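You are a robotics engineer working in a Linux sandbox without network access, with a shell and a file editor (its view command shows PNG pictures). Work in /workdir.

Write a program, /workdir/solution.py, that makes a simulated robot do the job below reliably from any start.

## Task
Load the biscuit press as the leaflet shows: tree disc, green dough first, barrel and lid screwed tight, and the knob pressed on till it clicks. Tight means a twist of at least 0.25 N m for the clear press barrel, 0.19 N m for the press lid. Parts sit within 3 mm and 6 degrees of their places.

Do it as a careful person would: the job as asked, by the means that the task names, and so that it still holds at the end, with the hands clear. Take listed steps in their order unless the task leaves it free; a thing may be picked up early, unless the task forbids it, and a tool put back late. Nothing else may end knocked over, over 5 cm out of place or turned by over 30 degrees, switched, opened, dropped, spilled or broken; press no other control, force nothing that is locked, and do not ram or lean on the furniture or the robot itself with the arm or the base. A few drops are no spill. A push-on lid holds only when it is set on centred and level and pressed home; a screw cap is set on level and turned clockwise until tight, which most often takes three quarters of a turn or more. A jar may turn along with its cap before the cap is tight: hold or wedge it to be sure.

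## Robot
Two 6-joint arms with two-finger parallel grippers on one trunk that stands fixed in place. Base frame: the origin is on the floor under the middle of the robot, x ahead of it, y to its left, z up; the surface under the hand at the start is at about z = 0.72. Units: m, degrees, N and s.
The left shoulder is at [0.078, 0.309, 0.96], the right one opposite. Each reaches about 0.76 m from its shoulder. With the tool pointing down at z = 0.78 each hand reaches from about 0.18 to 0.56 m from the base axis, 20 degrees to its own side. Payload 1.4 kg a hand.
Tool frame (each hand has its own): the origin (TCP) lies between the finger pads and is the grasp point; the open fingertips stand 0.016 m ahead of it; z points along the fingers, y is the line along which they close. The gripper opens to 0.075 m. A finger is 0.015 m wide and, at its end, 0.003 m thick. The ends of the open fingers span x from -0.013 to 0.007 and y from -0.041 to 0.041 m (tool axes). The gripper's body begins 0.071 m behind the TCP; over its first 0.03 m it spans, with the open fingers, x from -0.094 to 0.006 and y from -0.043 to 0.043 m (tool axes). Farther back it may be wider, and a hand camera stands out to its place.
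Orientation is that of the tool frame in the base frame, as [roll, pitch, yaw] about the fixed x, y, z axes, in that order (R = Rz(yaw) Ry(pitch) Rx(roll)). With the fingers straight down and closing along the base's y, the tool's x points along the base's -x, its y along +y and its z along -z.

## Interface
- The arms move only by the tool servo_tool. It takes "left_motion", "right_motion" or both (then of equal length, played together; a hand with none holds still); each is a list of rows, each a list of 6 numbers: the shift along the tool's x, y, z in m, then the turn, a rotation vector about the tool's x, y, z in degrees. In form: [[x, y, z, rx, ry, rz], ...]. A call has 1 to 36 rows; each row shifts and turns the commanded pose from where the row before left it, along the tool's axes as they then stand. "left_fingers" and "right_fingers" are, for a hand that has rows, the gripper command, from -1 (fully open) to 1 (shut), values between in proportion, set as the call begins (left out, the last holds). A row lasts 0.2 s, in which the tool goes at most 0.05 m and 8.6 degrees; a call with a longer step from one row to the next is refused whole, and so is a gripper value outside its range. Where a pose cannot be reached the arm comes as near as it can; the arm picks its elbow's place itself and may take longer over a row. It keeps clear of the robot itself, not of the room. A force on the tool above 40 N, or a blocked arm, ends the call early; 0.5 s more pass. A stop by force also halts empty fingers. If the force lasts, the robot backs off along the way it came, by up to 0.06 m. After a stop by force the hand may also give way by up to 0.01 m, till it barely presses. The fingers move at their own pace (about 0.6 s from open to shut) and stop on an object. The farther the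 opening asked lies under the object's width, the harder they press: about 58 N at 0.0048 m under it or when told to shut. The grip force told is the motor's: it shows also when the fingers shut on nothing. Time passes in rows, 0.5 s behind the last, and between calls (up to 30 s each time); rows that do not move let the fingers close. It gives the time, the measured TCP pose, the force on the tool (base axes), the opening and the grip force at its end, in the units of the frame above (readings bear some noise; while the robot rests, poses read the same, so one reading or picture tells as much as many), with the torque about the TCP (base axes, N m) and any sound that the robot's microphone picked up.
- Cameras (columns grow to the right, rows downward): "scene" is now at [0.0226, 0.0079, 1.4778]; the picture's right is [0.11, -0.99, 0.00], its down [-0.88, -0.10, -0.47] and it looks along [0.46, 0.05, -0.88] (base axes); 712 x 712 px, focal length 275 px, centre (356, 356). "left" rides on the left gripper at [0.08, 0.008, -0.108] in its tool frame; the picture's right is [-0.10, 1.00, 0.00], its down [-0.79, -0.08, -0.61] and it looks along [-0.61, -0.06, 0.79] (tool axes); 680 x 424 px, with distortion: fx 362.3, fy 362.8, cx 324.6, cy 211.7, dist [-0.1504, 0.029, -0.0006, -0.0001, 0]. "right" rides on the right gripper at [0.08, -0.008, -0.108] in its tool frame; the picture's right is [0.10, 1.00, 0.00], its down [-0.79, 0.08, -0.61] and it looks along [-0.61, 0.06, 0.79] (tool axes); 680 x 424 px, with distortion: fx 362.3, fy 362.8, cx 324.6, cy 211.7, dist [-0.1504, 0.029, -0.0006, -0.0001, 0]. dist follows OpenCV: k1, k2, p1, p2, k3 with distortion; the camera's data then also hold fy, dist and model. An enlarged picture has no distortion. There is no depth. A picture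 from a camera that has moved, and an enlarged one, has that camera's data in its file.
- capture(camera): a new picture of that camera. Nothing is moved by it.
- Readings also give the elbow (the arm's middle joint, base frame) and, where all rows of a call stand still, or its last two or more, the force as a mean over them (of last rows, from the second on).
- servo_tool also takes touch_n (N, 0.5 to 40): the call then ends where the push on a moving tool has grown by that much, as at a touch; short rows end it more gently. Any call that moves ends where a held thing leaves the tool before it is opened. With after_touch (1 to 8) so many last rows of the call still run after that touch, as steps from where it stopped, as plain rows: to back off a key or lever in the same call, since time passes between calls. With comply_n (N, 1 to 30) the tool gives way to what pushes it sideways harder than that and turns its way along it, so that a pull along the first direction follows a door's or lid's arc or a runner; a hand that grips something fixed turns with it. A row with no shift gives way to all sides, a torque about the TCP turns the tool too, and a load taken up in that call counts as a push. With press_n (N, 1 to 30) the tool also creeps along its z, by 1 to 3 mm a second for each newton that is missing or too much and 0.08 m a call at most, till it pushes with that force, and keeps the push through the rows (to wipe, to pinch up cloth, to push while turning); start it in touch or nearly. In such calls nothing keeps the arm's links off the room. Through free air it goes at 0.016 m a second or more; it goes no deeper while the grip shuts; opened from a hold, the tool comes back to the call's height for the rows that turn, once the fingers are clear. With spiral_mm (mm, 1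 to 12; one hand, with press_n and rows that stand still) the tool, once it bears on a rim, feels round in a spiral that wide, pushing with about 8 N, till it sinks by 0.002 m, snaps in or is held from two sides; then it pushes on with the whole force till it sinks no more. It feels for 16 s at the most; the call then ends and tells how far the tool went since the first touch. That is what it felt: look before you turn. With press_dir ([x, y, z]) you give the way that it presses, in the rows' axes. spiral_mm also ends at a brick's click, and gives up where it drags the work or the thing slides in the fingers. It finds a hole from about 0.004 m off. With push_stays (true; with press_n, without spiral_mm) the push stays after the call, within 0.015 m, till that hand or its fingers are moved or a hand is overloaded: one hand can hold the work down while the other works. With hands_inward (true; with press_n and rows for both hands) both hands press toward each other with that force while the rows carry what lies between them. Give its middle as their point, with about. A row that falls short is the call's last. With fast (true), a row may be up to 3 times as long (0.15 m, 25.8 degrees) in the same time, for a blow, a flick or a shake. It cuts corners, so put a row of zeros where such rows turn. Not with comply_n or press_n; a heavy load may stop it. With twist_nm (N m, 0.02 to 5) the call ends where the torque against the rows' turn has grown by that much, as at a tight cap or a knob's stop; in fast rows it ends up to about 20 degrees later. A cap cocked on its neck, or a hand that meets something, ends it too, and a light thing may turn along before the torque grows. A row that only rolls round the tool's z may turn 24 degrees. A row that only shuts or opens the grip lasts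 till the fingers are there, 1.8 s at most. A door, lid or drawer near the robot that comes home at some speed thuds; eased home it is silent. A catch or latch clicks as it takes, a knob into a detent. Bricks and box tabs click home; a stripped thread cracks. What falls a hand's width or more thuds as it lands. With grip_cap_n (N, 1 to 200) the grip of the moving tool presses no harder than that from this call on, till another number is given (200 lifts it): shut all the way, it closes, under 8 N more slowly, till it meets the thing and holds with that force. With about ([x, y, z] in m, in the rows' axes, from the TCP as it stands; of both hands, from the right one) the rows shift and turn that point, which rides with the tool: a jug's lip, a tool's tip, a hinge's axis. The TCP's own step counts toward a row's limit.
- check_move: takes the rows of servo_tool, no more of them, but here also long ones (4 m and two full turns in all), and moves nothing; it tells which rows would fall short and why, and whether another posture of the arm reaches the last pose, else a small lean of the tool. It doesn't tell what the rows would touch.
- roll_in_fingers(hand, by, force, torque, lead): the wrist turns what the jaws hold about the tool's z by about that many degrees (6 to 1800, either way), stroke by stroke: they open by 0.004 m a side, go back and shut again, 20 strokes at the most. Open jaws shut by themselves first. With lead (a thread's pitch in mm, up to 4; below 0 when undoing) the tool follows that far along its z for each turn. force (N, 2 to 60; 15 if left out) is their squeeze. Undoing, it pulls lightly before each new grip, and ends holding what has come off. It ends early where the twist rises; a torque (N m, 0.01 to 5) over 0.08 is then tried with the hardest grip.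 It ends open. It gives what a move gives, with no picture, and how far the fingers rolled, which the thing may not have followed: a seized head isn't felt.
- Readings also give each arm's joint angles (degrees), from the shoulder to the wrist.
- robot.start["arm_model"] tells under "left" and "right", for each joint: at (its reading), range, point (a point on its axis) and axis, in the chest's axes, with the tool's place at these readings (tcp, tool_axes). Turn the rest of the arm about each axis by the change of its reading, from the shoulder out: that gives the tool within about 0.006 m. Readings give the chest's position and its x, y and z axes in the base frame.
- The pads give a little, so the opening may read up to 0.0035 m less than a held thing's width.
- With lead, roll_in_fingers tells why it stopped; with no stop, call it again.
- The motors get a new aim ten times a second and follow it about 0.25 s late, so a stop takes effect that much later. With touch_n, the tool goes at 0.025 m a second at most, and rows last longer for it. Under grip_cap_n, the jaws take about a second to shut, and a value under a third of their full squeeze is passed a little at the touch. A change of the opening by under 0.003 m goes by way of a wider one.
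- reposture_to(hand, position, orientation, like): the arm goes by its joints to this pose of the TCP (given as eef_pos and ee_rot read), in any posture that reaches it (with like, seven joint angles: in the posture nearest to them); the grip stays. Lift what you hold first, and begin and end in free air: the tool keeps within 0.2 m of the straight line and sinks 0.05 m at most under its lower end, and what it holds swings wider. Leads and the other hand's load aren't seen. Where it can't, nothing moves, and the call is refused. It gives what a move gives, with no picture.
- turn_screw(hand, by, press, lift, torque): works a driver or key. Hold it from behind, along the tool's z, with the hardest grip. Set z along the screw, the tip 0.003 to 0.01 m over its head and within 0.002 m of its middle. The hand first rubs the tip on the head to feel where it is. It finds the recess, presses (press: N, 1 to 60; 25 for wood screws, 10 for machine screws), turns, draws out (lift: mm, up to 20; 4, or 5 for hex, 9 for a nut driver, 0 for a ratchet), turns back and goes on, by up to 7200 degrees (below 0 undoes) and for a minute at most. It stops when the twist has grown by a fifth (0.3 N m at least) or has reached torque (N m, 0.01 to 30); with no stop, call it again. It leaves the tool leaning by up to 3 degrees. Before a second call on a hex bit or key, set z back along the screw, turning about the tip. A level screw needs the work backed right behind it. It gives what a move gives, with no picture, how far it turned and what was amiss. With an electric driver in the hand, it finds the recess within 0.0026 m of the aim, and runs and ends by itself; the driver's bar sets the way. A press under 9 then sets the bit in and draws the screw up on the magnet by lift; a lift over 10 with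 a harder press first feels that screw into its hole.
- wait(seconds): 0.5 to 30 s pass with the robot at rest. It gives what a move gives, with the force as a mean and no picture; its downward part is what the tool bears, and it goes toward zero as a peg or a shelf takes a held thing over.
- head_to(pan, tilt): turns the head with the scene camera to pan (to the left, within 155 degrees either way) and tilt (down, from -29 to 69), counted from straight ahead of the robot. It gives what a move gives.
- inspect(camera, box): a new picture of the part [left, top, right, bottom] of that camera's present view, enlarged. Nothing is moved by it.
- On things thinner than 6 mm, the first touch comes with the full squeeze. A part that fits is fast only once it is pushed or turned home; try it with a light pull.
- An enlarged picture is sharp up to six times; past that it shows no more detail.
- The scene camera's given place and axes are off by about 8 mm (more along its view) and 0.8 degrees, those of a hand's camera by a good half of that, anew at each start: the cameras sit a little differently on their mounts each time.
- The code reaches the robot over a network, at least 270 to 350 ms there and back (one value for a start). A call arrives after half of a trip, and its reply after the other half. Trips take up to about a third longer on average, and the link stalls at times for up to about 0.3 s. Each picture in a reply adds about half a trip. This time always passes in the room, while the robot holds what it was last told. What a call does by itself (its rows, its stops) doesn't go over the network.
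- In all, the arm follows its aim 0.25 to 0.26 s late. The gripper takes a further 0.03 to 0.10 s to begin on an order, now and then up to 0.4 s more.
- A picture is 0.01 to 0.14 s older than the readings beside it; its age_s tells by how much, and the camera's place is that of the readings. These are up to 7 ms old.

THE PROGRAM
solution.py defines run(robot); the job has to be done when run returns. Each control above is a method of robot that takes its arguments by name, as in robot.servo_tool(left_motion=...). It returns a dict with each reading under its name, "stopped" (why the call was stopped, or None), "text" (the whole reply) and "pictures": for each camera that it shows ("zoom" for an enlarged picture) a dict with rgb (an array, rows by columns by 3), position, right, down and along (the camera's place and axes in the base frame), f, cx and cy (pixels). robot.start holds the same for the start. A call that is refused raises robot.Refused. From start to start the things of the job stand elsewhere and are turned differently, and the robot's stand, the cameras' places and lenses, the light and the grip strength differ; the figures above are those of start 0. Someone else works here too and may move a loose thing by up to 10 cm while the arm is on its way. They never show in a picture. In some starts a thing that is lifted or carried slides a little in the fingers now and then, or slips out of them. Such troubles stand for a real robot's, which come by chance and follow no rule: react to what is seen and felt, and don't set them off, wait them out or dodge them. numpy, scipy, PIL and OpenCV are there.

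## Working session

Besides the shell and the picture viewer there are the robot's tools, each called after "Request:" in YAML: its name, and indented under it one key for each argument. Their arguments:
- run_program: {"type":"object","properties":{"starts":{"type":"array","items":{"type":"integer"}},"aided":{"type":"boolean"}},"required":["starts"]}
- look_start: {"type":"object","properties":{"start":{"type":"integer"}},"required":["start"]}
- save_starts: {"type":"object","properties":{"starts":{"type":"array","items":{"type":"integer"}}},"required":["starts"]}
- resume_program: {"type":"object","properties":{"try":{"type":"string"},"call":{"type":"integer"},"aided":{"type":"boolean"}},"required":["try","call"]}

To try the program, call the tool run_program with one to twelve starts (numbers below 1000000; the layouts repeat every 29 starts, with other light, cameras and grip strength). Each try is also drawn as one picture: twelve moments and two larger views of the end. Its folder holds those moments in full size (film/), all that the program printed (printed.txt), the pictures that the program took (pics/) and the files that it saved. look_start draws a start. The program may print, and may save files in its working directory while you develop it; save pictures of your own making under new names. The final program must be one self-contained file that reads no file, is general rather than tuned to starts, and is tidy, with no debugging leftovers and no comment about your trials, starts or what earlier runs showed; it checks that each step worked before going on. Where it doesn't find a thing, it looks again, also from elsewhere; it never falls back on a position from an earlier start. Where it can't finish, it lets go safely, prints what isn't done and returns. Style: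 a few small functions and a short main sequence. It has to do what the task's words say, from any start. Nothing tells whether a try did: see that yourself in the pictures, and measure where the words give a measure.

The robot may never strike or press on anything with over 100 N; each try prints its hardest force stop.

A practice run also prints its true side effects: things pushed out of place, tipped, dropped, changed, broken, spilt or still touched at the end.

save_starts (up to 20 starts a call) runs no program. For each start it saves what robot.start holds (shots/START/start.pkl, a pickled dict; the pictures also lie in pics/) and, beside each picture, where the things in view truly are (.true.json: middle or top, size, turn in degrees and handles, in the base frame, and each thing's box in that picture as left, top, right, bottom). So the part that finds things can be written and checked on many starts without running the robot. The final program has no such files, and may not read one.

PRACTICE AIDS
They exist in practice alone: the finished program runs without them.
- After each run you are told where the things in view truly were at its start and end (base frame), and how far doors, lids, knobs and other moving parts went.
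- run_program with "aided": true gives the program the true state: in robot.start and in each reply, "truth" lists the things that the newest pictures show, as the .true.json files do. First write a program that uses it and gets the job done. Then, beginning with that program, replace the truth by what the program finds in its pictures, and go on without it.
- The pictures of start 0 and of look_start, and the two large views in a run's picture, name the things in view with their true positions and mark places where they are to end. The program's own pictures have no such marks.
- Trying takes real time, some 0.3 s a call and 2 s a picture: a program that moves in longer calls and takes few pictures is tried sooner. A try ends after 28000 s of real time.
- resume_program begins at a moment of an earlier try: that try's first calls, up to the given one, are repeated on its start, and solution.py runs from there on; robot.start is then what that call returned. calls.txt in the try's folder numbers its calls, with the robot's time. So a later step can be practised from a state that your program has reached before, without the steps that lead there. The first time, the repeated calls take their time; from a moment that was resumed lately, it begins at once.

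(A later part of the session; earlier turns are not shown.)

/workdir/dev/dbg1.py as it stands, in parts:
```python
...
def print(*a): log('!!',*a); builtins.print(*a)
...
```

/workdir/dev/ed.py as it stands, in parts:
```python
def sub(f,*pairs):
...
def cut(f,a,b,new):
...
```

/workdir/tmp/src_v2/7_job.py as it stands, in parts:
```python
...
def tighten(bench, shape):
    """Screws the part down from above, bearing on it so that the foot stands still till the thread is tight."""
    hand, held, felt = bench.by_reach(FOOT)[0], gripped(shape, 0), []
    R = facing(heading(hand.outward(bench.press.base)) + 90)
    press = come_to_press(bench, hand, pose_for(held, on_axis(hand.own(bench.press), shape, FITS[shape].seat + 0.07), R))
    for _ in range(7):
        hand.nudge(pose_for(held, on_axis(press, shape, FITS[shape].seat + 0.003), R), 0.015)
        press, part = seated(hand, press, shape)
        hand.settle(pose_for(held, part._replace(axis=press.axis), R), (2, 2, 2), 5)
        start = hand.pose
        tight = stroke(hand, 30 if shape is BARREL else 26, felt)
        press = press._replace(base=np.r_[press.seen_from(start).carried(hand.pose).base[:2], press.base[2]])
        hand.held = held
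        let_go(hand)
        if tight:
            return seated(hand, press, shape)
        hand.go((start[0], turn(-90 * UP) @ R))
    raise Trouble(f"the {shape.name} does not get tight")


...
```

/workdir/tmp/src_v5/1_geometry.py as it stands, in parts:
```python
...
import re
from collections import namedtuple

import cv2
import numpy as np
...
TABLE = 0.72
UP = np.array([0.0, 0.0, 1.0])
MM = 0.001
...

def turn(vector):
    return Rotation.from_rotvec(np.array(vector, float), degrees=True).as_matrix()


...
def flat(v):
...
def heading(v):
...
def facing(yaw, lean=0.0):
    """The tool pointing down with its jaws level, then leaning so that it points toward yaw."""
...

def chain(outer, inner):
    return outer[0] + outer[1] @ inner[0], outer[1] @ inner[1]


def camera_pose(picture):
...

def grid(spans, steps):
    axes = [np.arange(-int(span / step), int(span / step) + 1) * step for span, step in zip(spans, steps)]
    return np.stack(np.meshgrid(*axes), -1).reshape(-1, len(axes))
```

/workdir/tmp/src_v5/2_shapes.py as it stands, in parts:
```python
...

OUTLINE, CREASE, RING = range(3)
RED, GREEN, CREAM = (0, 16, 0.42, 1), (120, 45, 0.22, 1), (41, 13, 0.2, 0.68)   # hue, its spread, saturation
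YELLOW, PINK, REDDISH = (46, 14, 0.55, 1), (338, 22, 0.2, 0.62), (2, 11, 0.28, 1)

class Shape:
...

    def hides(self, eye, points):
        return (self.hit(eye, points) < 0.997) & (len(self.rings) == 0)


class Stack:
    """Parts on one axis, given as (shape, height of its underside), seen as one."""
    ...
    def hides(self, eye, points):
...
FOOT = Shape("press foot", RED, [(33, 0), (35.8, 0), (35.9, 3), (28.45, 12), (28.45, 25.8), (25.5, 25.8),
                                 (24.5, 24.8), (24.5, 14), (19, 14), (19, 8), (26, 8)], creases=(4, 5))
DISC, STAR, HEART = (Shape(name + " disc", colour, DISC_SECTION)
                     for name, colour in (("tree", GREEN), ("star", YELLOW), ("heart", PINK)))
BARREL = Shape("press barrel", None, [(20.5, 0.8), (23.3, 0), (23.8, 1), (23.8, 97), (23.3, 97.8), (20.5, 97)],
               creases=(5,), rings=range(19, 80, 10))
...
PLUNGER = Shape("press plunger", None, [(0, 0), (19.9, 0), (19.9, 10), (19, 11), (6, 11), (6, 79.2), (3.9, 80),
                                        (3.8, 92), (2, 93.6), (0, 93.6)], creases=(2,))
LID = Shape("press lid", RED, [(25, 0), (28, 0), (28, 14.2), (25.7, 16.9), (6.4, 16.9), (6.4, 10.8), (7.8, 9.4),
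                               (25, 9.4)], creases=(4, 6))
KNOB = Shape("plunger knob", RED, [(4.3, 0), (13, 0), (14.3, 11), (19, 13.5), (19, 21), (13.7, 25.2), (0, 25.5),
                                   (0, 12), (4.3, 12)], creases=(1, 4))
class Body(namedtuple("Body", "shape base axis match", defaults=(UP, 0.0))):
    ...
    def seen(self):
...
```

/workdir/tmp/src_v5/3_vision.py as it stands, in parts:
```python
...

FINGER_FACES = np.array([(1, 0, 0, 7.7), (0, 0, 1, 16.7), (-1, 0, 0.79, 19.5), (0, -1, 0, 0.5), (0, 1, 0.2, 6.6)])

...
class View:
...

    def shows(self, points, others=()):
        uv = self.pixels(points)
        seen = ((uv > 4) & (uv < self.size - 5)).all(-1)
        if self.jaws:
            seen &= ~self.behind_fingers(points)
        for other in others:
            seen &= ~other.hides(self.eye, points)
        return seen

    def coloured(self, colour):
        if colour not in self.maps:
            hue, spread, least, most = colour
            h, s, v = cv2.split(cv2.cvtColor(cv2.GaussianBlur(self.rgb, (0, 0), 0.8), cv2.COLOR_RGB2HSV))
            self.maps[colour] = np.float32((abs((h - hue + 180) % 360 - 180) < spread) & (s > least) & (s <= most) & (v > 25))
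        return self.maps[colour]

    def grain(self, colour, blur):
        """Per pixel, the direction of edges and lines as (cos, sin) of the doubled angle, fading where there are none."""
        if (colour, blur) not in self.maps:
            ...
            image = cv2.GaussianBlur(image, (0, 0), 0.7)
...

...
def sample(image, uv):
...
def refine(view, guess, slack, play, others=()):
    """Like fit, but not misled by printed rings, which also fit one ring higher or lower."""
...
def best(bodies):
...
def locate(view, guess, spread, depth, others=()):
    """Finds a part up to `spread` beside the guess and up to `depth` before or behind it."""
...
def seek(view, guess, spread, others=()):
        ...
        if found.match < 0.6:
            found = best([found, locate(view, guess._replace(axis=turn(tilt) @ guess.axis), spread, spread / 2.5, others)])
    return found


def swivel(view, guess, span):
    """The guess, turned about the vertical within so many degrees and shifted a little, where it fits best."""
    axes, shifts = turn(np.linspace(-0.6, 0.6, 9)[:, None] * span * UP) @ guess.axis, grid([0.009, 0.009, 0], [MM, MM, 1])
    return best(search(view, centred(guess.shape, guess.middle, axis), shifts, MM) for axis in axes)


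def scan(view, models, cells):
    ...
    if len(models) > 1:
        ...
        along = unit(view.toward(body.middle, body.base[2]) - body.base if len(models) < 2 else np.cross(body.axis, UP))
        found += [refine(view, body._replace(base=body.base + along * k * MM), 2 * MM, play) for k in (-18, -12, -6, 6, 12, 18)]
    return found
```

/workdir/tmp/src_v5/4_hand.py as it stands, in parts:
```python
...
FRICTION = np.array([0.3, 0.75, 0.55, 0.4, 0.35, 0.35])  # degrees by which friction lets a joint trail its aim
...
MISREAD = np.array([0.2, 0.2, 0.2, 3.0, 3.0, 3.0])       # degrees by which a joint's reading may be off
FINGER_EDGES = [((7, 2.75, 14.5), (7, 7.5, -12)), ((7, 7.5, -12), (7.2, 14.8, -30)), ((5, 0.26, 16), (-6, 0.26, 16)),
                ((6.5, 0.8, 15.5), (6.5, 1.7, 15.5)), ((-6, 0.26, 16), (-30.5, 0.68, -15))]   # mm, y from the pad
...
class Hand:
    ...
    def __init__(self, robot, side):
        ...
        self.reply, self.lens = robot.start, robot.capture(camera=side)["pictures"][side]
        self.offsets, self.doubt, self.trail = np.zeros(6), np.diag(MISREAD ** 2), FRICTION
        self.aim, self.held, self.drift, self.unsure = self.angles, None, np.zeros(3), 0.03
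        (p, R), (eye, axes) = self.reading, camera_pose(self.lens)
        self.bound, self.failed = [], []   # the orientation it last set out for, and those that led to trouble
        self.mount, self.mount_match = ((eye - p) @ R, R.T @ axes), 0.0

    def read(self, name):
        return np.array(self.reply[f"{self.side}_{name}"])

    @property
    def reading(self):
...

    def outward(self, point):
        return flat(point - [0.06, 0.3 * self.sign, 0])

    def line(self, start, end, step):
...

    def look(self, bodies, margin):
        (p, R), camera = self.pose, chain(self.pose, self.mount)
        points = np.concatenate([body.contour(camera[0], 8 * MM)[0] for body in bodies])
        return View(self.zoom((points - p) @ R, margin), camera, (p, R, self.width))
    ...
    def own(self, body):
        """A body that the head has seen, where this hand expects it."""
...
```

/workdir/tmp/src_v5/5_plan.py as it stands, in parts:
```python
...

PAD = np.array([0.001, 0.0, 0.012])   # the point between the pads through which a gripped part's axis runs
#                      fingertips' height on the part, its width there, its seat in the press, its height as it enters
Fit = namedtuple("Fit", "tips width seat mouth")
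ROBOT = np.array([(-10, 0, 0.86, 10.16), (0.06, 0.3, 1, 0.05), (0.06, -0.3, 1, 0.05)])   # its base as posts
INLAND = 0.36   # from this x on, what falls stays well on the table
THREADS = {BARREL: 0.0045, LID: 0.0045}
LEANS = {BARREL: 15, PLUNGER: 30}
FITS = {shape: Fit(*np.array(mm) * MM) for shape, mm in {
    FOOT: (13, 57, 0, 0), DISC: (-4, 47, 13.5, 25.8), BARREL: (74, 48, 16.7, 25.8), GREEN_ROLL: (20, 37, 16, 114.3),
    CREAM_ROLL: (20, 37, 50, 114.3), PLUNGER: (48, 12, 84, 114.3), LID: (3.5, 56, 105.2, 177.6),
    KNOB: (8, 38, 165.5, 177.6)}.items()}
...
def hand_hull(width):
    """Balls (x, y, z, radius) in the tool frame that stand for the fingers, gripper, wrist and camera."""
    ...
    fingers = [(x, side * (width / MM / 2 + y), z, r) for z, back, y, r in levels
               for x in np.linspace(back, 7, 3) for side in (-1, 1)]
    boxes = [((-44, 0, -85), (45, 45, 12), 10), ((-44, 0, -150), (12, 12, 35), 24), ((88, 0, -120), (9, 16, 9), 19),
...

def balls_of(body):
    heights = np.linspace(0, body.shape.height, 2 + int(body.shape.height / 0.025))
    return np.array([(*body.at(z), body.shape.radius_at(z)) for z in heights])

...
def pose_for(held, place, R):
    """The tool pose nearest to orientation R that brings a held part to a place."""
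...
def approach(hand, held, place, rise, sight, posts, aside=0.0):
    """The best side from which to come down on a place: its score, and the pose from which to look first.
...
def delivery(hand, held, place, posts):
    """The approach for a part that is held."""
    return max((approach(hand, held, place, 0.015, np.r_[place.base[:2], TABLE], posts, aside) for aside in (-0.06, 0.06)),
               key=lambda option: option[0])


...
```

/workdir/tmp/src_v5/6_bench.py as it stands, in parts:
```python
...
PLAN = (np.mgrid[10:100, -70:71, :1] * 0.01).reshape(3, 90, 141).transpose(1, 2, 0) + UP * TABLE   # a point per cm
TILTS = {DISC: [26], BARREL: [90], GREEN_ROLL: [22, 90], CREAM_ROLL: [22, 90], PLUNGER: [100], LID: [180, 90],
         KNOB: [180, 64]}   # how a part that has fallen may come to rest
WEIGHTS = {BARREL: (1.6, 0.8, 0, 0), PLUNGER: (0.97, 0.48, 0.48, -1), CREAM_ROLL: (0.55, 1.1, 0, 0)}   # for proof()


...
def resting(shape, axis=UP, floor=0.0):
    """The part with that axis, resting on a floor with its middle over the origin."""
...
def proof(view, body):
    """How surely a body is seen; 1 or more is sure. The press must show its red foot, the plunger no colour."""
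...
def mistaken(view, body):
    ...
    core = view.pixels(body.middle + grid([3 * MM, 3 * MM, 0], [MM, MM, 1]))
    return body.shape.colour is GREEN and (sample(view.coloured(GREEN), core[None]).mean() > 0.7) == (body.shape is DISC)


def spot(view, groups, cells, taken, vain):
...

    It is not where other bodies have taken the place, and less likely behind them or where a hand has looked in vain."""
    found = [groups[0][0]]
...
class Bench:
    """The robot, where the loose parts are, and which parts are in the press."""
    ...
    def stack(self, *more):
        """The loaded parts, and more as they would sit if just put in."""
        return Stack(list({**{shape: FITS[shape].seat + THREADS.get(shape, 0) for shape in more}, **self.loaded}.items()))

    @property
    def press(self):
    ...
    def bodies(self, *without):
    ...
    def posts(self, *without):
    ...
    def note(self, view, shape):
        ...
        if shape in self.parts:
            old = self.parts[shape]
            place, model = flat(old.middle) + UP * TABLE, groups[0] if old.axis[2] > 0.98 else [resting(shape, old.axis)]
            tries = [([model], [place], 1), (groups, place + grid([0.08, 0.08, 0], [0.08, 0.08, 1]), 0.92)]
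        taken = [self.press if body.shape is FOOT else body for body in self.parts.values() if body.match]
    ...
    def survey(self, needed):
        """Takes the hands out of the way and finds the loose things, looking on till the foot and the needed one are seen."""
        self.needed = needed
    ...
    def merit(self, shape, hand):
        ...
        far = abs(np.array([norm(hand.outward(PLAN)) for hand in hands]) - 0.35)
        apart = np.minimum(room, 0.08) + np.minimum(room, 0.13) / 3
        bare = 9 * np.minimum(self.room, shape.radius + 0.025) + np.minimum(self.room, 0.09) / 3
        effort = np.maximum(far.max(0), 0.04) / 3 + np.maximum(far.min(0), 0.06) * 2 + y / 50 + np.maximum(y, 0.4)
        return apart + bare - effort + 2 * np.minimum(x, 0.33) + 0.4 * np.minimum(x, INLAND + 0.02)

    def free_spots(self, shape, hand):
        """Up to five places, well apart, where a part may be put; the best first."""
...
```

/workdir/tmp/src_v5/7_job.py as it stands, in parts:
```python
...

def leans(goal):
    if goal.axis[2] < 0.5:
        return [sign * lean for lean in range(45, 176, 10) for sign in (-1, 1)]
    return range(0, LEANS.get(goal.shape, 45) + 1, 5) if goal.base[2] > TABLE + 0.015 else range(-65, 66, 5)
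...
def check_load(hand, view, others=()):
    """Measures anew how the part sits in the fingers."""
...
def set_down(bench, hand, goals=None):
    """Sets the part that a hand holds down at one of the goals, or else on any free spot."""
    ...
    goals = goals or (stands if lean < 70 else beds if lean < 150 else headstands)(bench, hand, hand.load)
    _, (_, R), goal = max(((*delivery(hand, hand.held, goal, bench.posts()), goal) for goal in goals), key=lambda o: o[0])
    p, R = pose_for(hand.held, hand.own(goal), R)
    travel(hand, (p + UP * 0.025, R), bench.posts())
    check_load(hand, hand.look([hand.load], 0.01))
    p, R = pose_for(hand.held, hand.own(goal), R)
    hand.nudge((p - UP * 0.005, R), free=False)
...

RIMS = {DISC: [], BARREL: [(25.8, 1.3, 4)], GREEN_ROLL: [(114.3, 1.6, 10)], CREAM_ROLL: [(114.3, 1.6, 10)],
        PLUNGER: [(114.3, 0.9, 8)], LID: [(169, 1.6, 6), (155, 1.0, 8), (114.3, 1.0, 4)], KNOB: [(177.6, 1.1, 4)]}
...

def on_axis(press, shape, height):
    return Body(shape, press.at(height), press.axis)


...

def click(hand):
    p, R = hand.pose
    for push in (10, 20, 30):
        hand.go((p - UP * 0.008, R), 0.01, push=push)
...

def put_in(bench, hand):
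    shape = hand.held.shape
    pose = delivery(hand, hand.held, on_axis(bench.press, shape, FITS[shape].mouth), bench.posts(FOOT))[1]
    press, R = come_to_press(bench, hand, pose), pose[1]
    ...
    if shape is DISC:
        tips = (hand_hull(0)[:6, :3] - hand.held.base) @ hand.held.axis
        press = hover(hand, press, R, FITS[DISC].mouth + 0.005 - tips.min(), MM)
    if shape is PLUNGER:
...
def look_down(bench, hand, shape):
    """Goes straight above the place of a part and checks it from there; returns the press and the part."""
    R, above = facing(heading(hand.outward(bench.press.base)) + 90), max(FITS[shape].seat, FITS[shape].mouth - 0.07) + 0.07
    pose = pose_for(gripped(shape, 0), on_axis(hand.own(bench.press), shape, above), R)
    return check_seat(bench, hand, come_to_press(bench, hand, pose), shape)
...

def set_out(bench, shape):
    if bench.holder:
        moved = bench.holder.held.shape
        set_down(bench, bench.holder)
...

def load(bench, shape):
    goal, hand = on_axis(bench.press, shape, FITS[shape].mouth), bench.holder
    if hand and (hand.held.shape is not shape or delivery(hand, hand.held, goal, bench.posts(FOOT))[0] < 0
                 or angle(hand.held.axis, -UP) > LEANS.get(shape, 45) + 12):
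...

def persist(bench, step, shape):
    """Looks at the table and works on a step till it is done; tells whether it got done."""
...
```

```bash
cd /workdir && cat > tmp/e1.py <<'E'
exec(open('dev/ed.py').read())
sub('src/1_geometry.py',
'''def turn(vector):
''','''def turn(vector):
    """The rotation matrix for a rotation vector; turn_of is its inverse."""
''',
'''def chain(outer, inner):
''','''def chain(outer, inner):
    """The pose that inner has when it is counted from outer."""
''',
'''def grid(spans, steps):
''','''def grid(spans, steps):
    """Points from -span to span along each axis."""
''')
sub('src/2_shapes.py',
'''RED, GREEN, CREAM = (0, 16, 0.42, 1), (120, 45, 0.22, 1), (41, 13, 0.2, 0.68)   # hue, its spread, saturation
''','''# A colour is a hue, how far that may be off, and the least and greatest saturation.
RED, GREEN, CREAM = (0, 16, 0.42, 1), (120, 45, 0.22, 1), (41, 13, 0.2, 0.68)
''',
'''OUTLINE, CREASE, RING = range(3)
''','''OUTLINE, CREASE, RING = range(3)   # kinds of contour
''',
'''    def hides(self, eye, points):
        return (self.hit''','''    def hides(self, eye, points):
        """Which points lie behind the part. The one with printed rings is clear."""
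        return (self.hit''')
sub('src/3_vision.py',
'''FINGER_FACES = np''','''# The planes that bound a finger, as normal and distance (mm) in the tool frame, y counted from its pad.
FINGER_FACES = np''',
'''    def shows(self, points, others=()):
''','''    def shows(self, points, others=()):
        """Which points are in the picture, hidden neither by the fingers nor by the other bodies."""
''',
'''    def coloured(self, colour):
''','''    def coloured(self, colour):
        """Per pixel, whether it has that colour."""
''',
'''            self.maps[colour] = np.float32((abs((h - hue + 180) % 360 - 180) < spread) & (s > least) & (s <= most) & (v > 25))
''','''            off = abs((h - hue + 180) % 360 - 180)
            self.maps[colour] = np.float32((off < spread) & (s > least) & (s <= most) & (v > 25))
''',
'''"""Per pixel, the direction of edges and lines as (cos, sin) of the doubled angle, fading where there are none."""''',
'''"""Per pixel, the direction of edges as (cos, sin) of the doubled angle, fading where there are none."""''',
'''            found = best([found, locate(view, guess._replace(axis=turn(tilt) @ guess.axis), spread, spread / 2.5, others)])
''','''            tilted = guess._replace(axis=turn(tilt) @ guess.axis)
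            found = best([found, locate(view, tilted, spread, spread / 2.5, others)])
''',
'''    axes, shifts = turn(np.linspace(-0.6, 0.6, 9)[:, None] * span * UP) @ guess.axis, grid([0.009, 0.009, 0], [MM, MM, 1])
''','''    axes = turn(np.linspace(-0.6, 0.6, 9)[:, None] * span * UP) @ guess.axis
    shifts = grid([0.009, 0.009, 0], [MM, MM, 1])
''',
'''        found += [refine(view, body._replace(base=body.base + along * k * MM), 2 * MM, play) for k in (-18, -12, -6, 6, 12, 18)]
''','''        found += [refine(view, body._replace(base=body.base + along * k * MM), 2 * MM, play)
                  for k in (-18, -12, -6, 6, 12, 18)]
''')
sub('src/4_hand.py',
'''        self.offsets, self.doubt, self.trail = np.zeros(6), np.diag(MISREAD ** 2), FRICTION
        self.aim, self.held, self.drift, self.unsure = self.angles, None, np.zeros(3), 0.03
        (p, R), (eye, axes) = self.reading, camera_pose(self.lens)
        self.bound, self.failed = [], []   # the orientation it last set out for, and those that led to trouble
        self.mount, self.mount_match = ((eye - p) @ R, R.T @ axes), 0.0
''','''        (p, R), (eye, axes) = self.reading, camera_pose(self.lens)
        self.mount, self.mount_match = ((eye - p) @ R, R.T @ axes), 0.0   # the camera's pose in the tool frame
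        self.offsets, self.doubt = np.zeros(6), np.diag(MISREAD ** 2)     # true less read angles; their covariance
        self.aim, self.trail = self.angles, FRICTION   # the commanded angles; how far each joint lags behind them
        self.drift, self.unsure = np.zeros(3), 0.03    # where it sees things less where the head does; how far off
        self.bound, self.failed = [], []               # the orientation it last set out for; those that led to trouble
        self.held = None                               # the part in the fingers, in the tool frame
''',
'''    def outward(self, point):
''','''    def outward(self, point):
        """The level way from the shoulder to a point."""
''',
'''    def look(self, bodies, margin):
''','''    def look(self, bodies, margin):
        """A view that takes in the bodies and a margin around them."""
''')
sub('src/5_plan.py',
'''PAD = np.array([0.001, 0.0, 0.012])   # the point between the pads through which a gripped part's axis runs
#                      fingertips' height on the part, its width there, its seat in the press, its height as it enters
Fit = namedtuple("Fit", "tips width seat mouth")
ROBOT = np.array([(-10, 0, 0.86, 10.16), (0.06, 0.3, 1, 0.05), (0.06, -0.3, 1, 0.05)])   # its base as posts
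INLAND = 0.36   # from this x on, what falls stays well on the table
THREADS = {BARREL: 0.0045, LID: 0.0045}
LEANS = {BARREL: 15, PLUNGER: 30}
''','''PAD = np.array([0.001, 0.0, 0.012])       # the point between the pads through which a gripped part's axis runs
INLAND = 0.36                             # from this x on, a carried part is well over the table
THREADS = {BARREL: 0.0045, LID: 0.0045}   # how much higher a part sits before it is screwed down
LEANS = {BARREL: 15, PLUNGER: 30}         # the most that the tool may lean as it puts a part in, if not 45
ROBOT = np.array([(-10, 0, 0.86, 10.16), (0.06, 0.3, 1, 0.05), (0.06, -0.3, 1, 0.05)])   # trunk and shoulders as posts

# The fingertips' height on a part, its width there, its height in the press, and its height as it enters.
Fit = namedtuple("Fit", "tips width seat mouth")
''',
'for x in np.linspace(back, 7, 3) for side in (-1, 1)]','for x in np.linspace(back, 7, 3) for side in (-1, 0, 1)]',
'''def balls_of(body):
''','''def balls_of(body):
    """Balls (x, y, z, radius) that cover a body."""
''',
'''    return max((approach(hand, held, place, 0.015, np.r_[place.base[:2], TABLE], posts, aside) for aside in (-0.06, 0.06)),
               key=lambda option: option[0])
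''','''    sight = np.r_[place.base[:2], TABLE]
    return max((approach(hand, held, place, 0.015, sight, posts, aside) for aside in (-0.06, 0.06)),
               key=lambda option: option[0])
''')
sub('src/6_bench.py',
'''TILTS = {DISC: [26], BARREL: [90], GREEN_ROLL: [22, 90], CREAM_ROLL: [22, 90], PLUNGER: [100], LID: [180, 90],
         KNOB: [180, 64]}   # how a part that has fallen may come to rest
WEIGHTS = {BARREL: (1.6, 0.8, 0, 0), PLUNGER: (0.97, 0.48, 0.48, -1), CREAM_ROLL: (0.55, 1.1, 0, 0)}   # for proof()
''','''# The tilts at which a part that has fallen may come to rest.
TILTS = {DISC: [26], BARREL: [90], GREEN_ROLL: [22, 90], CREAM_ROLL: [22, 90], PLUNGER: [100], LID: [180, 90],
         KNOB: [180, 64]}
# For the pale parts, the weights of: contour fitted, edges on all sides, edges in all, colour inside.
WEIGHTS = {BARREL: (1.6, 0.8, 0, 0), PLUNGER: (0.97, 0.48, 0.48, -1), CREAM_ROLL: (0.55, 1.1, 0, 0)}
''',
'''    return body.shape.colour is GREEN and (sample(view.coloured(GREEN), core[None]).mean() > 0.7) == (body.shape is DISC)
''','''    solid = sample(view.coloured(GREEN), core[None]).mean() > 0.7
    return body.shape is (DISC if solid else GREEN_ROLL)
''',
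'''    It is not where other bodies have taken the place, and less likely behind them or where a hand has looked in vain."""''',
'''    It is not where other bodies stand, and less likely behind them or where a hand has looked in vain."""''',
'''        return Stack(list({**{shape: FITS[shape].seat + THREADS.get(shape, 0) for shape in more}, **self.loaded}.items()))
''','''        added = {shape: FITS[shape].seat + THREADS.get(shape, 0) for shape in more}
        return Stack(list({**added, **self.loaded}.items()))
''',
'''"""Takes the hands out of the way and finds the loose things, looking on till the foot and the needed one are seen."""''',
'''"""Parks the hands and finds the loose things, looking on till the foot and the needed one are seen."""''',
'''        apart = np.minimum(room, 0.08) + np.minimum(room, 0.13) / 3
        bare = 9 * np.minimum(self.room, shape.radius + 0.025) + np.minimum(self.room, 0.09) / 3
''' if 0 else 'def free_spots','def free_spots')
sub('src/7_job.py',
'''def leans(goal):
''','''def leans(goal):
    """The angles between tool and part that may suit a goal."""
''',
'''    _, (_, R), goal = max(((*delivery(hand, hand.held, goal, bench.posts()), goal) for goal in goals), key=lambda o: o[0])
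    p, R = pose_for(hand.held, hand.own(goal), R)
''','''    goal = max(goals, key=lambda goal: delivery(hand, hand.held, goal, bench.posts())[0])
    _, pose = delivery(hand, hand.held, goal, bench.posts())
    p, R = pose_for(hand.held, hand.own(goal), pose[1])
''',
'''RIMS = {''','''# The rims that each part has to pass, in mm: height on the press, play, depth to which it is led past.
RIMS = {''',
'''def on_axis(press, shape, height):
''','''def on_axis(press, shape, height):
    """The part with its underside at that height of the press."""
''',
'''def click(hand):
''','''def click(hand):
    """Presses the knob down, harder and harder, till it is heard to snap on."""
''',
'''def put_in(bench, hand):
''','''def put_in(bench, hand):
    """Brings the held part into the press, lets go and checks how it sits."""
''',
'''    R, above = facing(heading(hand.outward(bench.press.base)) + 90), max(FITS[shape].seat, FITS[shape].mouth - 0.07) + 0.07
''','''    R = facing(heading(hand.outward(bench.press.base)) + 90)
    above = max(FITS[shape].seat + 0.07, FITS[shape].mouth)
''',
'''def set_out(bench, shape):
''','''def set_out(bench, shape):
    """Stands the foot where there is room and both hands reach it."""
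''',
'''def load(bench, shape):
''','''def load(bench, shape):
    """Puts a part into the press, or does what has to come first: frees the hand, makes room, stands the part up."""
''')
E
python3 tmp/e1.py; awk 'length>120 {print FILENAME": "FNR": "$0}' src/*.py
```

```text
src/6_bench.py: 152:             place, model = flat(old.middle) + UP * TABLE, groups[0] if old.axis[2] > 0.98 else [resting(shape, old.axis)]
```

```bash
cd /workdir && cat > tmp/e2.py <<'E'
exec(open('dev/ed.py').read())
sub('src/6_bench.py',
'''            old = self.parts[shape]
            place, model = flat(old.middle) + UP * TABLE, groups[0] if old.axis[2] > 0.98 else [resting(shape, old.axis)]
''','''            old, place = self.parts[shape], flat(self.parts[shape].middle) + UP * TABLE
            model = groups[0] if old.axis[2] > 0.98 else [resting(shape, old.axis)]
''')
sub('src/7_job.py',
'''        tips = (hand_hull(0)[:6, :3] - hand.held.base) @ hand.held.axis
''','''        tips = (FINGERTIP - hand.held.base) @ hand.held.axis
''')
sub('src/4_hand.py',
'''FINGER_EDGES = [''','''FINGERTIP = np.array([(-6, 0, 16), (7, 0, 16)]) * MM     # its corners in the tool frame
FINGER_EDGES = [''')
cut('src/7_job.py','def persist(',None,'''def dare(bench, action, *arguments):
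    """The result of an action; if it goes wrong, says how and gives None."""
    try:
        return action(bench, *arguments)
    except (Trouble, bench.robot.Refused, ValueError, cv2.error) as trouble:
        print(trouble)


def work(bench, step, shape, afresh):
    """Looks at the table and works on a step; to begin afresh, it only sets down what is held."""
    bench.survey(shape)
    return set_down(bench, bench.holder) if afresh and bench.holder else step(bench, shape)


def persist(bench, step, shape):
    """Works on a step till it is done, coming from other sides after a failure; tells whether it got done."""
    for attempt in range(12):
        for hand in bench.hands:
            hand.failed = hand.failed + hand.bound if attempt else []
        if dare(bench, work, step, shape, attempt % 4 == 3):
            return True
    return False


def withdraw(bench):
    """Sets down whatever is still held and takes the hands clear."""
    for hand in bench.hands:
        for _ in range(3):
            if hand.held:
                dare(bench, set_down, hand)
            dare(bench, Bench.park, hand)


def run(robot):
    bench = Bench(robot)
    steps = [(set_out, FOOT), (load, DISC), (load, BARREL), (tighten, BARREL), (load, GREEN_ROLL), (load, CREAM_ROLL),
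             (load, PLUNGER), (load, LID), (tighten, LID), (load, KNOB)]
    while steps and persist(bench, *steps[0]):
        del steps[0]
    withdraw(bench)
    print("not done: " + ", ".join(f"{step.__name__} {shape.name}" for step, shape in steps) if steps else "done")
''')
E
python3 tmp/e2.py; sh mk.sh; awk 'length>120 {print FILENAME": "FNR": "$0}' src/*.py
```

```text
(no output)
```

```bash
cd /workdir && cat > tmp/e3.py <<'E'
exec(open('dev/ed.py').read())
sub('src/1_geometry.py','from collections import namedtuple\n','from collections import namedtuple\nfrom contextlib import suppress\n')
sub('src/7_job.py',
'''    check_load(hand, hand.look([hand.load], 0.01))
''','''    with suppress(Trouble):
        check_load(hand, hand.look([hand.load], 0.01))
''')
E
python3 tmp/e3.py; sh mk.sh; echo "LIMIT=4500" >> solution.py
```

```text
(no output)
```

Request:
run_program:
  starts: [62,63,64,66,67,68,69,71,72,58,59,60]
  aided: true

```text
start 62: the program ran to its end; ended at 1068 s after 470 calls; force stops 0; side effects: none; picture: runs/046_start62/film.png
truly, at the start (base frame, m): biscuit press foot middle [0.48, -0.143, 0.733], turned -148.0 degrees; tree disc middle [0.66, 0.073, 0.741], turned -135.0 degrees; green dough roll middle [0.594, -0.075, 0.737], turned 109.0 degrees; cream dough roll middle [0.519, 0.049, 0.737], turned 55.0 degrees; press plunger middle [0.499, -0.264, 0.767], turned 116.0 degrees; clear press barrel middle [0.405, -0.027, 0.769], turned -84.0 degrees; press lid middle [0.463, -0.432, 0.728], turned 17.0 degrees; plunger knob middle [0.308, -0.101, 0.733], turned -43.0 degrees
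truly, at the end (base frame, m): biscuit press foot middle [0.379, 0.088, 0.733], turned -119.0 degrees; tree disc middle [0.379, 0.094, 0.745], turned -144.0 degrees; green dough roll middle [0.594, -0.075, 0.737], turned 109.0 degrees; cream dough roll middle [0.519, 0.049, 0.737], turned 55.0 degrees; press plunger middle [0.499, -0.264, 0.767], turned 116.0 degrees; clear press barrel middle [0.405, -0.027, 0.769], turned -84.0 degrees; press lid middle [0.463, -0.432, 0.728], turned 17.0 degrees; plunger knob middle [0.308, -0.101, 0.733], turned -43.0 degrees
the tree disc is not seen in its place
the tree disc is not seen in its place
the tree disc is not seen in its place
the tree disc is not seen in its place
the tree disc is not seen in its place
the tree disc is not seen in its place
the tree disc is not seen in its place
the tree disc is not seen in its place
the tree disc is not seen in its place
the tree disc is not seen in its place
the tree disc is not seen in its place
the tree disc is not seen in its place
not done: load tree disc, load press barrel, tighten press barrel, load green dough roll, load cream dough roll, load press plunger, load press lid, tighten press lid, load plunger knob

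start 63: the program ran to its end; ended at 754 s after 521 calls; force stops 0; side effects: none; picture: runs/046_start63/film.png
truly, at the start (base frame, m): biscuit press foot middle [0.576, -0.007, 0.733], turned -17.0 degrees; tree disc middle [0.393, 0.197, 0.741], turned -88.0 degrees; green dough roll middle [0.328, 0.016, 0.737], turned 12.0 degrees; cream dough roll middle [0.449, 0.011, 0.737], turned -118.0 degrees; press plunger middle [0.446, -0.21, 0.767], turned -56.0 degrees; clear press barrel middle [0.343, -0.196, 0.769], turned 33.0 degrees; press lid middle [0.412, -0.376, 0.728], turned 42.0 degrees; plunger knob middle [0.547, -0.114, 0.733], turned 81.0 degrees; star disc middle [0.396, 0.117, 0.741], turned -88.0 degrees; disc holder middle [0.393, 0.197, 0.73], turned 2.0 degrees; heart disc middle [0.391, 0.277, 0.741], turned -88.0 degrees; dough board middle [0.51, 0.16, 0.724], turned 0.0 degrees; leaflet middle [0.783, -0.165, 0.853], turned -88.0 degrees
truly, at the end (base frame, m): biscuit press foot middle [0.371, -0.092, 0.733], turned -157.0 degrees; tree disc middle [0.372, -0.092, 0.735], turned 159.0 degrees; green dough roll middle [0.372, -0.093, 0.754], turned -60.0 degrees; cream dough roll middle [0.37, -0.091, 0.788], turned -133.0 degrees; press plunger middle [0.371, -0.092, 0.852], turned -88.0 degrees; clear press barrel middle [0.371, -0.092, 0.786], turned 112.0 degrees; press lid middle [0.371, -0.092, 0.834], turned -132.0 degrees; plunger knob middle [0.371, -0.092, 0.899], turned 100.0 degrees; heart disc middle [0.391, 0.277, 0.741], turned -88.0 degrees; disc holder middle [0.393, 0.197, 0.73], turned 2.0 degrees
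done

start 64: the program ran to its end; ended at 736 s after 540 calls; force stops 0; side effects: none; picture: runs/046_start64/film.png
truly, at the start (base frame, m): biscuit press foot middle [0.45, -0.323, 0.733], turned -86.0 degrees; tree disc middle [0.345, 0.102, 0.741], turned -74.0 degrees; green dough roll middle [0.645, 0.095, 0.737], turned -12.0 degrees; cream dough roll middle [0.55, 0.121, 0.745], turned 132.0 degrees; press plunger middle [0.652, -0.06, 0.767], turned 3.0 degrees; clear press barrel middle [0.413, -0.13, 0.769], turned -160.0 degrees; press lid middle [0.518, -0.136, 0.728], turned 87.0 degrees; plunger knob middle [0.584, -0.286, 0.733], turned 10.0 degrees; heart disc middle [0.323, 0.179, 0.741], turned -74.0 degrees; disc holder middle [0.345, 0.102, 0.73], turned 16.0 degrees; star disc middle [0.367, 0.025, 0.741], turned -74.0 degrees; dough board middle [0.517, 0.141, 0.724], turned -7.0 degrees
truly, at the end (base frame, m): biscuit press foot middle [0.437, -0.321, 0.733], turned -179.0 degrees; tree disc middle [0.437, -0.32, 0.735], turned 104.0 degrees; green dough roll middle [0.437, -0.322, 0.754], turned -96.0 degrees; cream dough roll middle [0.436, -0.32, 0.788], turned 74.0 degrees; press plunger middle [0.438, -0.32, 0.852], turned -152.0 degrees; clear press barrel middle [0.437, -0.321, 0.786], turned -106.0 degrees; press lid middle [0.437, -0.321, 0.834], turned 176.0 degrees; plunger knob middle [0.438, -0.32, 0.899], turned 0.0 degrees; heart disc middle [0.323, 0.179, 0.741], turned -74.0 degrees
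the green dough roll is not seen where it should be
done

start 66: the program ran to its end; ended at 795 s after 540 calls; force stops 0; side effects: none; picture: runs/046_start66/film.png
truly, at the start (base frame, m): biscuit press foot middle [0.498, -0.196, 0.733], turned -82.0 degrees; tree disc middle [0.453, 0.2, 0.741], turned -97.0 degrees; green dough roll middle [0.338, 0.013, 0.737], turned -128.0 degrees; cream dough roll middle [0.331, -0.059, 0.737], turned -109.0 degrees; press plunger middle [0.367, -0.166, 0.767], turned -155.0 degrees; clear press barrel middle [0.519, -0.042, 0.769], turned 34.0 degrees; press lid middle [0.651, -0.319, 0.728], turned 132.0 degrees; plunger knob middle [0.4, -0.257, 0.733], turned -6.0 degrees; heart disc middle [0.464, 0.279, 0.741], turned -97.0 degrees; disc holder middle [0.453, 0.2, 0.73], turned -7.0 degrees; star disc middle [0.443, 0.121, 0.741], turned -97.0 degrees; dough board middle [0.56, 0.16, 0.724], turned 0.0 degrees
truly, at the end (base frame, m): biscuit press foot middle [0.314, 0.137, 0.733], turned 177.0 degrees; tree disc middle [0.313, 0.138, 0.735], turned -159.0 degrees; cream dough roll middle [0.314, 0.138, 0.788], turned -177.0 degrees; press plunger middle [0.314, 0.138, 0.852], turned 135.0 degrees; clear press barrel middle [0.314, 0.137, 0.786], turned 60.0 degrees; press lid middle [0.314, 0.137, 0.834], turned -21.0 degrees; plunger knob middle [0.314, 0.138, 0.899], turned 76.0 degrees; heart disc middle [0.462, 0.279, 0.741], turned -97.0 degrees; disc holder middle [0.452, 0.2, 0.73], turned -7.0 degrees
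done

start 67: the program ran to its end; ended at 773 s after 543 calls; force stops 0; side effects: none; picture: runs/046_start67/film.png
truly, at the start (base frame, m): biscuit press foot middle [0.534, -0.188, 0.733], turned 39.0 degrees; tree disc middle [0.458, 0.356, 0.741], turned -116.0 degrees; green dough roll middle [0.563, 0.013, 0.737], turned -44.0 degrees; cream dough roll middle [0.67, 0.127, 0.737], turned -10.0 degrees; press plunger middle [0.474, -0.012, 0.767], turned -88.0 degrees; clear press barrel middle [0.586, 0.144, 0.769], turned -141.0 degrees; press lid middle [0.468, 0.154, 0.728], turned 82.0 degrees; plunger knob middle [0.492, 0.079, 0.733], turned 152.0 degrees; heart disc middle [0.493, 0.428, 0.741], turned -116.0 degrees; disc holder middle [0.458, 0.356, 0.73], turned -26.0 degrees; star disc middle [0.423, 0.284, 0.741], turned -116.0 degrees; dough board middle [0.61, 0.31, 0.724], turned 0.0 degrees
truly, at the end (base frame, m): biscuit press foot middle [0.324, -0.023, 0.733], turned -10.0 degrees; tree disc middle [0.324, -0.022, 0.735], turned 64.0 degrees; green dough roll middle [0.322, -0.024, 0.754], turned -40.0 degrees; cream dough roll middle [0.323, -0.024, 0.788], turned -97.0 degrees; press plunger middle [0.324, -0.024, 0.852], turned -102.0 degrees; clear press barrel middle [0.324, -0.023, 0.786], turned -71.0 degrees; press lid middle [0.324, -0.023, 0.834], turned 180.0 degrees; plunger knob middle [0.324, -0.024, 0.899], turned 103.0 degrees; heart disc middle [0.493, 0.428, 0.741], turned -116.0 degrees; disc holder middle [0.458, 0.356, 0.73], turned -26.0 degrees; star disc middle [0.423, 0.284, 0.741], turned -116.0 degrees; dough board middle [0.61, 0.31, 0.724], turned 0.0 degrees; icing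 pen pack middle [0.5, -0.84, 0.75], turned -95.0 degrees; sprinkle tin middle [0.41, -0.88, 0.753], turned -90.0 degrees
done

start 68: the program ran to its end; ended at 698 s after 502 calls; force stops 0; side effects: none; picture: runs/046_start68/film.png
truly, at the start (base frame, m): biscuit press foot middle [0.494, -0.274, 0.733], turned 147.0 degrees; tree disc middle [0.395, 0.206, 0.741], turned -102.0 degrees; green dough roll middle [0.611, 0.163, 0.737], turned 137.0 degrees; cream dough roll middle [0.394, -0.159, 0.737], turned -83.0 degrees; press plunger middle [0.335, -0.429, 0.767], turned 162.0 degrees; clear press barrel middle [0.256, -0.338, 0.769], turned 59.0 degrees; press lid middle [0.457, -0.059, 0.728], turned -58.0 degrees; plunger knob middle [0.334, -0.03, 0.733], turned -99.0 degrees; star disc middle [0.379, 0.128, 0.741], turned -102.0 degrees; disc holder middle [0.395, 0.206, 0.73], turned -12.0 degrees; dough board middle [0.51, 0.16, 0.724], turned 0.0 degrees; heart disc middle [0.411, 0.284, 0.741], turned -102.0 degrees
truly, at the end (base frame, m): biscuit press foot middle [0.391, 0.052, 0.733], turned 139.0 degrees; tree disc middle [0.391, 0.051, 0.735], turned 158.0 degrees; cream dough roll middle [0.392, 0.053, 0.788], turned -123.0 degrees; press plunger middle [0.391, 0.053, 0.852], turned -161.0 degrees; clear press barrel middle [0.391, 0.052, 0.786], turned 143.0 degrees; press lid middle [0.391, 0.052, 0.834], turned 93.0 degrees; plunger knob middle [0.391, 0.053, 0.899], turned -92.0 degrees; heart disc middle [0.411, 0.285, 0.741], turned -102.0 degrees; disc holder middle [0.395, 0.206, 0.73], turned -12.0 degrees; star disc middle [0.379, 0.128, 0.741], turned -102.0 degrees
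done

start 69: the program ran to its end; ended at 900 s after 596 calls; force stops 0; side effects: none; picture: runs/046_start69/film.png
truly, at the start (base frame, m): biscuit press foot middle [0.348, -0.154, 0.733], turned 93.0 degrees; tree disc middle [0.365, 0.176, 0.741], turned -66.0 degrees; green dough roll middle [0.623, 0.073, 0.737], turned -51.0 degrees; cream dough roll middle [0.576, 0.271, 0.745], turned 20.0 degrees; press plunger middle [0.631, -0.175, 0.767], turned 131.0 degrees; clear press barrel middle [0.444, -0.155, 0.769], turned -86.0 degrees; press lid middle [0.524, -0.136, 0.728], turned 69.0 degrees; plunger knob middle [0.42, 0.013, 0.733], turned 119.0 degrees; star disc middle [0.398, 0.104, 0.741], turned -66.0 degrees; disc holder middle [0.365, 0.176, 0.73], turned 24.0 degrees; heart disc middle [0.332, 0.249, 0.741], turned -66.0 degrees; dough board middle [0.569, 0.243, 0.724], turned 8.0 degrees
truly, at the end (base frame, m): biscuit press foot middle [0.323, -0.055, 0.733], turned 10.0 degrees; tree disc middle [0.322, -0.054, 0.735], turned 136.0 degrees; green dough roll middle [0.325, -0.055, 0.754], turned -162.0 degrees; cream dough roll middle [0.325, -0.056, 0.788], turned -95.0 degrees; press plunger middle [0.323, -0.055, 0.852], turned 148.0 degrees; clear press barrel middle [0.323, -0.055, 0.786], turned 10.0 degrees; press lid middle [0.323, -0.055, 0.834], turned -118.0 degrees; plunger knob middle [0.323, -0.055, 0.899], turned 105.0 degrees; heart disc middle [0.332, 0.249, 0.741], turned -66.0 degrees; disc holder middle [0.365, 0.176, 0.73], turned 24.0 degrees; dough board middle [0.569, 0.243, 0.724], turned 8.0 degrees
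the left arm was stopped
done

start 71: the program ran to its end; ended at 765 s after 541 calls; force stops 0; side effects: none; picture: runs/046_start71/film.png
truly, at the start (base frame, m): biscuit press foot middle [0.408, -0.017, 0.733], turned -158.0 degrees; tree disc middle [0.335, 0.218, 0.741], turned -64.0 degrees; green dough roll middle [0.593, 0.203, 0.742], turned 1.0 degrees; cream dough roll middle [0.54, -0.038, 0.737], turned -111.0 degrees; press plunger middle [0.527, -0.168, 0.767], turned -73.0 degrees; clear press barrel middle [0.642, -0.268, 0.769], turned 179.0 degrees; press lid middle [0.238, -0.016, 0.728], turned -43.0 degrees; plunger knob middle [0.426, -0.108, 0.733], turned -98.0 degrees; star disc middle [0.369, 0.146, 0.741], turned -64.0 degrees; disc holder middle [0.335, 0.218, 0.73], turned 26.0 degrees; heart disc middle [0.3, 0.29, 0.741], turned -64.0 degrees; dough board middle [0.552, 0.163, 0.724], turned 29.0 degrees; leaflet middle [0.756, 0.016, 0.853], turned -93.0 degrees
truly, at the end (base frame, m): biscuit press foot middle [0.36, 0.026, 0.733], turned 100.0 degrees; tree disc middle [0.36, 0.027, 0.735], turned -160.0 degrees; green dough roll middle [0.358, 0.026, 0.754], turned -133.0 degrees; cream dough roll middle [0.358, 0.025, 0.788], turned -137.0 degrees; press plunger middle [0.36, 0.026, 0.852], turned -86.0 degrees; clear press barrel middle [0.36, 0.026, 0.786], turned -51.0 degrees; press lid middle [0.36, 0.026, 0.834], turned 33.0 degrees; plunger knob middle [0.36, 0.026, 0.899], turned -69.0 degrees; heart disc middle [0.3, 0.29, 0.741], turned -64.0 degrees; disc holder middle [0.335, 0.218, 0.73], turned 26.0 degrees; star disc middle [0.369, 0.146, 0.741], turned -64.0 degrees
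done

start 72: the program ran to its end; ended at 751 s after 537 calls; force stops 0; side effects: none; picture: runs/046_start72/film.png
truly, at the start (base frame, m): biscuit press foot middle [0.541, 0.042, 0.733], turned 163.0 degrees; tree disc middle [0.4, 0.22, 0.741], turned -58.0 degrees; green dough roll middle [0.712, 0.281, 0.737], turned 55.0 degrees; cream dough roll middle [0.645, -0.044, 0.737], turned 102.0 degrees; press plunger middle [0.535, -0.381, 0.767], turned 96.0 degrees; clear press barrel middle [0.652, -0.173, 0.769], turned 163.0 degrees; press lid middle [0.406, -0.178, 0.728], turned 29.0 degrees; plunger knob middle [0.557, -0.173, 0.733], turned 152.0 degrees; star disc middle [0.443, 0.152, 0.741], turned -58.0 degrees; disc holder middle [0.4, 0.22, 0.73], turned 32.0 degrees; heart disc middle [0.358, 0.288, 0.741], turned -58.0 degrees; dough board middle [0.61, 0.21, 0.724], turned 0.0 degrees
truly, at the end (base frame, m): biscuit press foot middle [0.326, 0.024, 0.733], turned 43.0 degrees; tree disc middle [0.327, 0.024, 0.735], turned -170.0 degrees; green dough roll middle [0.326, 0.022, 0.754], turned -80.0 degrees; cream dough roll middle [0.325, 0.024, 0.788], turned 105.0 degrees; press plunger middle [0.327, 0.024, 0.852], turned 124.0 degrees; clear press barrel middle [0.326, 0.024, 0.786], turned -45.0 degrees; press lid middle [0.326, 0.024, 0.834], turned -159.0 degrees; plunger knob middle [0.327, 0.024, 0.899], turned -137.0 degrees; heart disc middle [0.358, 0.288, 0.741], turned -58.0 degrees; disc holder middle [0.4, 0.22, 0.73], turned 32.0 degrees; star disc middle [0.443, 0.152, 0.741], turned -58.0 degrees
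done

start 58: the program ran to its end; ended at 828 s after 568 calls; force stops 0; side effects: none; picture: runs/046_start58/film.png
truly, at the start (base frame, m): biscuit press foot middle [0.324, -0.14, 0.733], turned 167.0 degrees; tree disc middle [0.372, 0.242, 0.741], turned -126.0 degrees; green dough roll middle [0.544, 0.133, 0.742], turned -103.0 degrees; cream dough roll middle [0.529, 0.413, 0.737], turned -5.0 degrees; press plunger middle [0.479, -0.059, 0.767], turned 107.0 degrees; clear press barrel middle [0.653, 0.164, 0.769], turned -2.0 degrees; press lid middle [0.633, -0.205, 0.728], turned -23.0 degrees; plunger knob middle [0.693, 0.071, 0.733], turned 35.0 degrees; heart disc middle [0.419, 0.307, 0.741], turned -126.0 degrees; disc holder middle [0.372, 0.242, 0.73], turned -36.0 degrees; star disc middle [0.325, 0.177, 0.741], turned -126.0 degrees; dough board middle [0.556, 0.231, 0.724], turned 3.0 degrees
truly, at the end (base frame, m): biscuit press foot middle [0.333, -0.023, 0.733], turned 91.0 degrees; tree disc middle [0.334, -0.022, 0.735], turned 38.0 degrees; green dough roll middle [0.334, -0.022, 0.754], turned -153.0 degrees; cream dough roll middle [0.334, -0.024, 0.788], turned -140.0 degrees; press plunger middle [0.334, -0.023, 0.852], turned 96.0 degrees; clear press barrel middle [0.333, -0.023, 0.786], turned 6.0 degrees; press lid middle [0.333, -0.023, 0.834], turned 172.0 degrees; plunger knob middle [0.334, -0.023, 0.899], turned -25.0 degrees; heart disc middle [0.419, 0.307, 0.741], turned -126.0 degrees; disc holder middle [0.372, 0.242, 0.73], turned -36.0 degrees; star disc middle [0.325, 0.177, 0.741], turned -126.0 degrees; dough board middle [0.556, 0.231, 0.724], turned 3.0 degrees
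the right arm was stopped
done

start 59: the program ran to its end; ended at 805 s after 577 calls; force stops 0; side effects: none; picture: runs/046_start59/film.png
truly, at the start (base frame, m): biscuit press foot middle [0.413, 0.009, 0.733], turned -49.0 degrees; tree disc middle [0.365, 0.343, 0.741], turned -101.0 degrees; green dough roll middle [0.68, 0.175, 0.737], turned -79.0 degrees; cream dough roll middle [0.695, 0.377, 0.737], turned 17.0 degrees; press plunger middle [0.506, 0.097, 0.767], turned 123.0 degrees; clear press barrel middle [0.536, -0.056, 0.769], turned -134.0 degrees; press lid middle [0.47, 0.177, 0.728], turned 81.0 degrees; plunger knob middle [0.274, -0.21, 0.733], turned 170.0 degrees; star disc middle [0.349, 0.265, 0.741], turned -101.0 degrees; disc holder middle [0.365, 0.343, 0.73], turned -11.0 degrees; heart disc middle [0.381, 0.422, 0.741], turned -101.0 degrees; dough board middle [0.56, 0.31, 0.724], turned 0.0 degrees
truly, at the end (base frame, m): biscuit press foot middle [0.341, -0.011, 0.733], turned -148.0 degrees; tree disc middle [0.341, -0.011, 0.735], turned 60.0 degrees; green dough roll middle [0.341, -0.011, 0.754], turned 177.0 degrees; cream dough roll middle [0.342, -0.013, 0.788], turned -128.0 degrees; press plunger middle [0.341, -0.011, 0.852], turned 29.0 degrees; clear press barrel middle [0.341, -0.011, 0.786], turned 33.0 degrees; press lid middle [0.341, -0.011, 0.834], turned 114.0 degrees; plunger knob middle [0.341, -0.011, 0.899], turned 162.0 degrees; heart disc middle [0.381, 0.422, 0.741], turned -101.0 degrees; disc holder middle [0.365, 0.343, 0.73], turned -11.0 degrees; star disc middle [0.349, 0.265, 0.741], turned -101.0 degrees; dough board middle [0.56, 0.31, 0.724], turned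 0.0 degrees; icing pen pack middle [0.45, -0.84, 0.75], turned -95.0 degrees; sprinkle tin middle [0.36, -0.88, 0.753], turned -90.0 degrees
there is no room to grip the press barrel
the left arm was stopped
done

start 60: the program ran to its end; ended at 1003 s after 701 calls; force stops 1, the hardest at 43 N; side effects: none; picture: runs/046_start60/film.png
truly, at the start (base frame, m): biscuit press foot middle [0.473, 0.039, 0.733], turned 33.0 degrees; tree disc middle [0.508, 0.219, 0.741], turned -89.0 degrees; green dough roll middle [0.385, 0.173, 0.737], turned 141.0 degrees; cream dough roll middle [0.703, -0.068, 0.737], turned 10.0 degrees; press plunger middle [0.57, -0.088, 0.767], turned -177.0 degrees; clear press barrel middle [0.702, 0.193, 0.769], turned 52.0 degrees; press lid middle [0.531, -0.163, 0.728], turned 143.0 degrees; plunger knob middle [0.625, -0.189, 0.733], turned -12.0 degrees; heart disc middle [0.506, 0.299, 0.741], turned -89.0 degrees; disc holder middle [0.508, 0.219, 0.73], turned 1.0 degrees
truly, at the end (base frame, m): biscuit press foot middle [0.335, 0.033, 0.733], turned -76.0 degrees; tree disc middle [0.335, 0.034, 0.735], turned -163.0 degrees; green dough roll middle [0.335, 0.035, 0.754], turned 56.0 degrees; cream dough roll middle [0.336, 0.031, 0.788], turned 28.0 degrees; press plunger middle [0.335, 0.033, 0.852], turned 148.0 degrees; clear press barrel middle [0.335, 0.033, 0.786], turned 118.0 degrees; press lid middle [0.335, 0.033, 0.834], turned -51.0 degrees; plunger knob middle [0.335, 0.033, 0.899], turned 51.0 degrees; heart disc middle [0.503, 0.299, 0.741], turned -88.0 degrees; disc holder middle [0.506, 0.219, 0.73], turned 2.0 degrees
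the left arm was stopped
the press foot is not seen where it should be
there is no room to grip the cream dough roll
the right arm was stopped
the right arm was stopped
done
```

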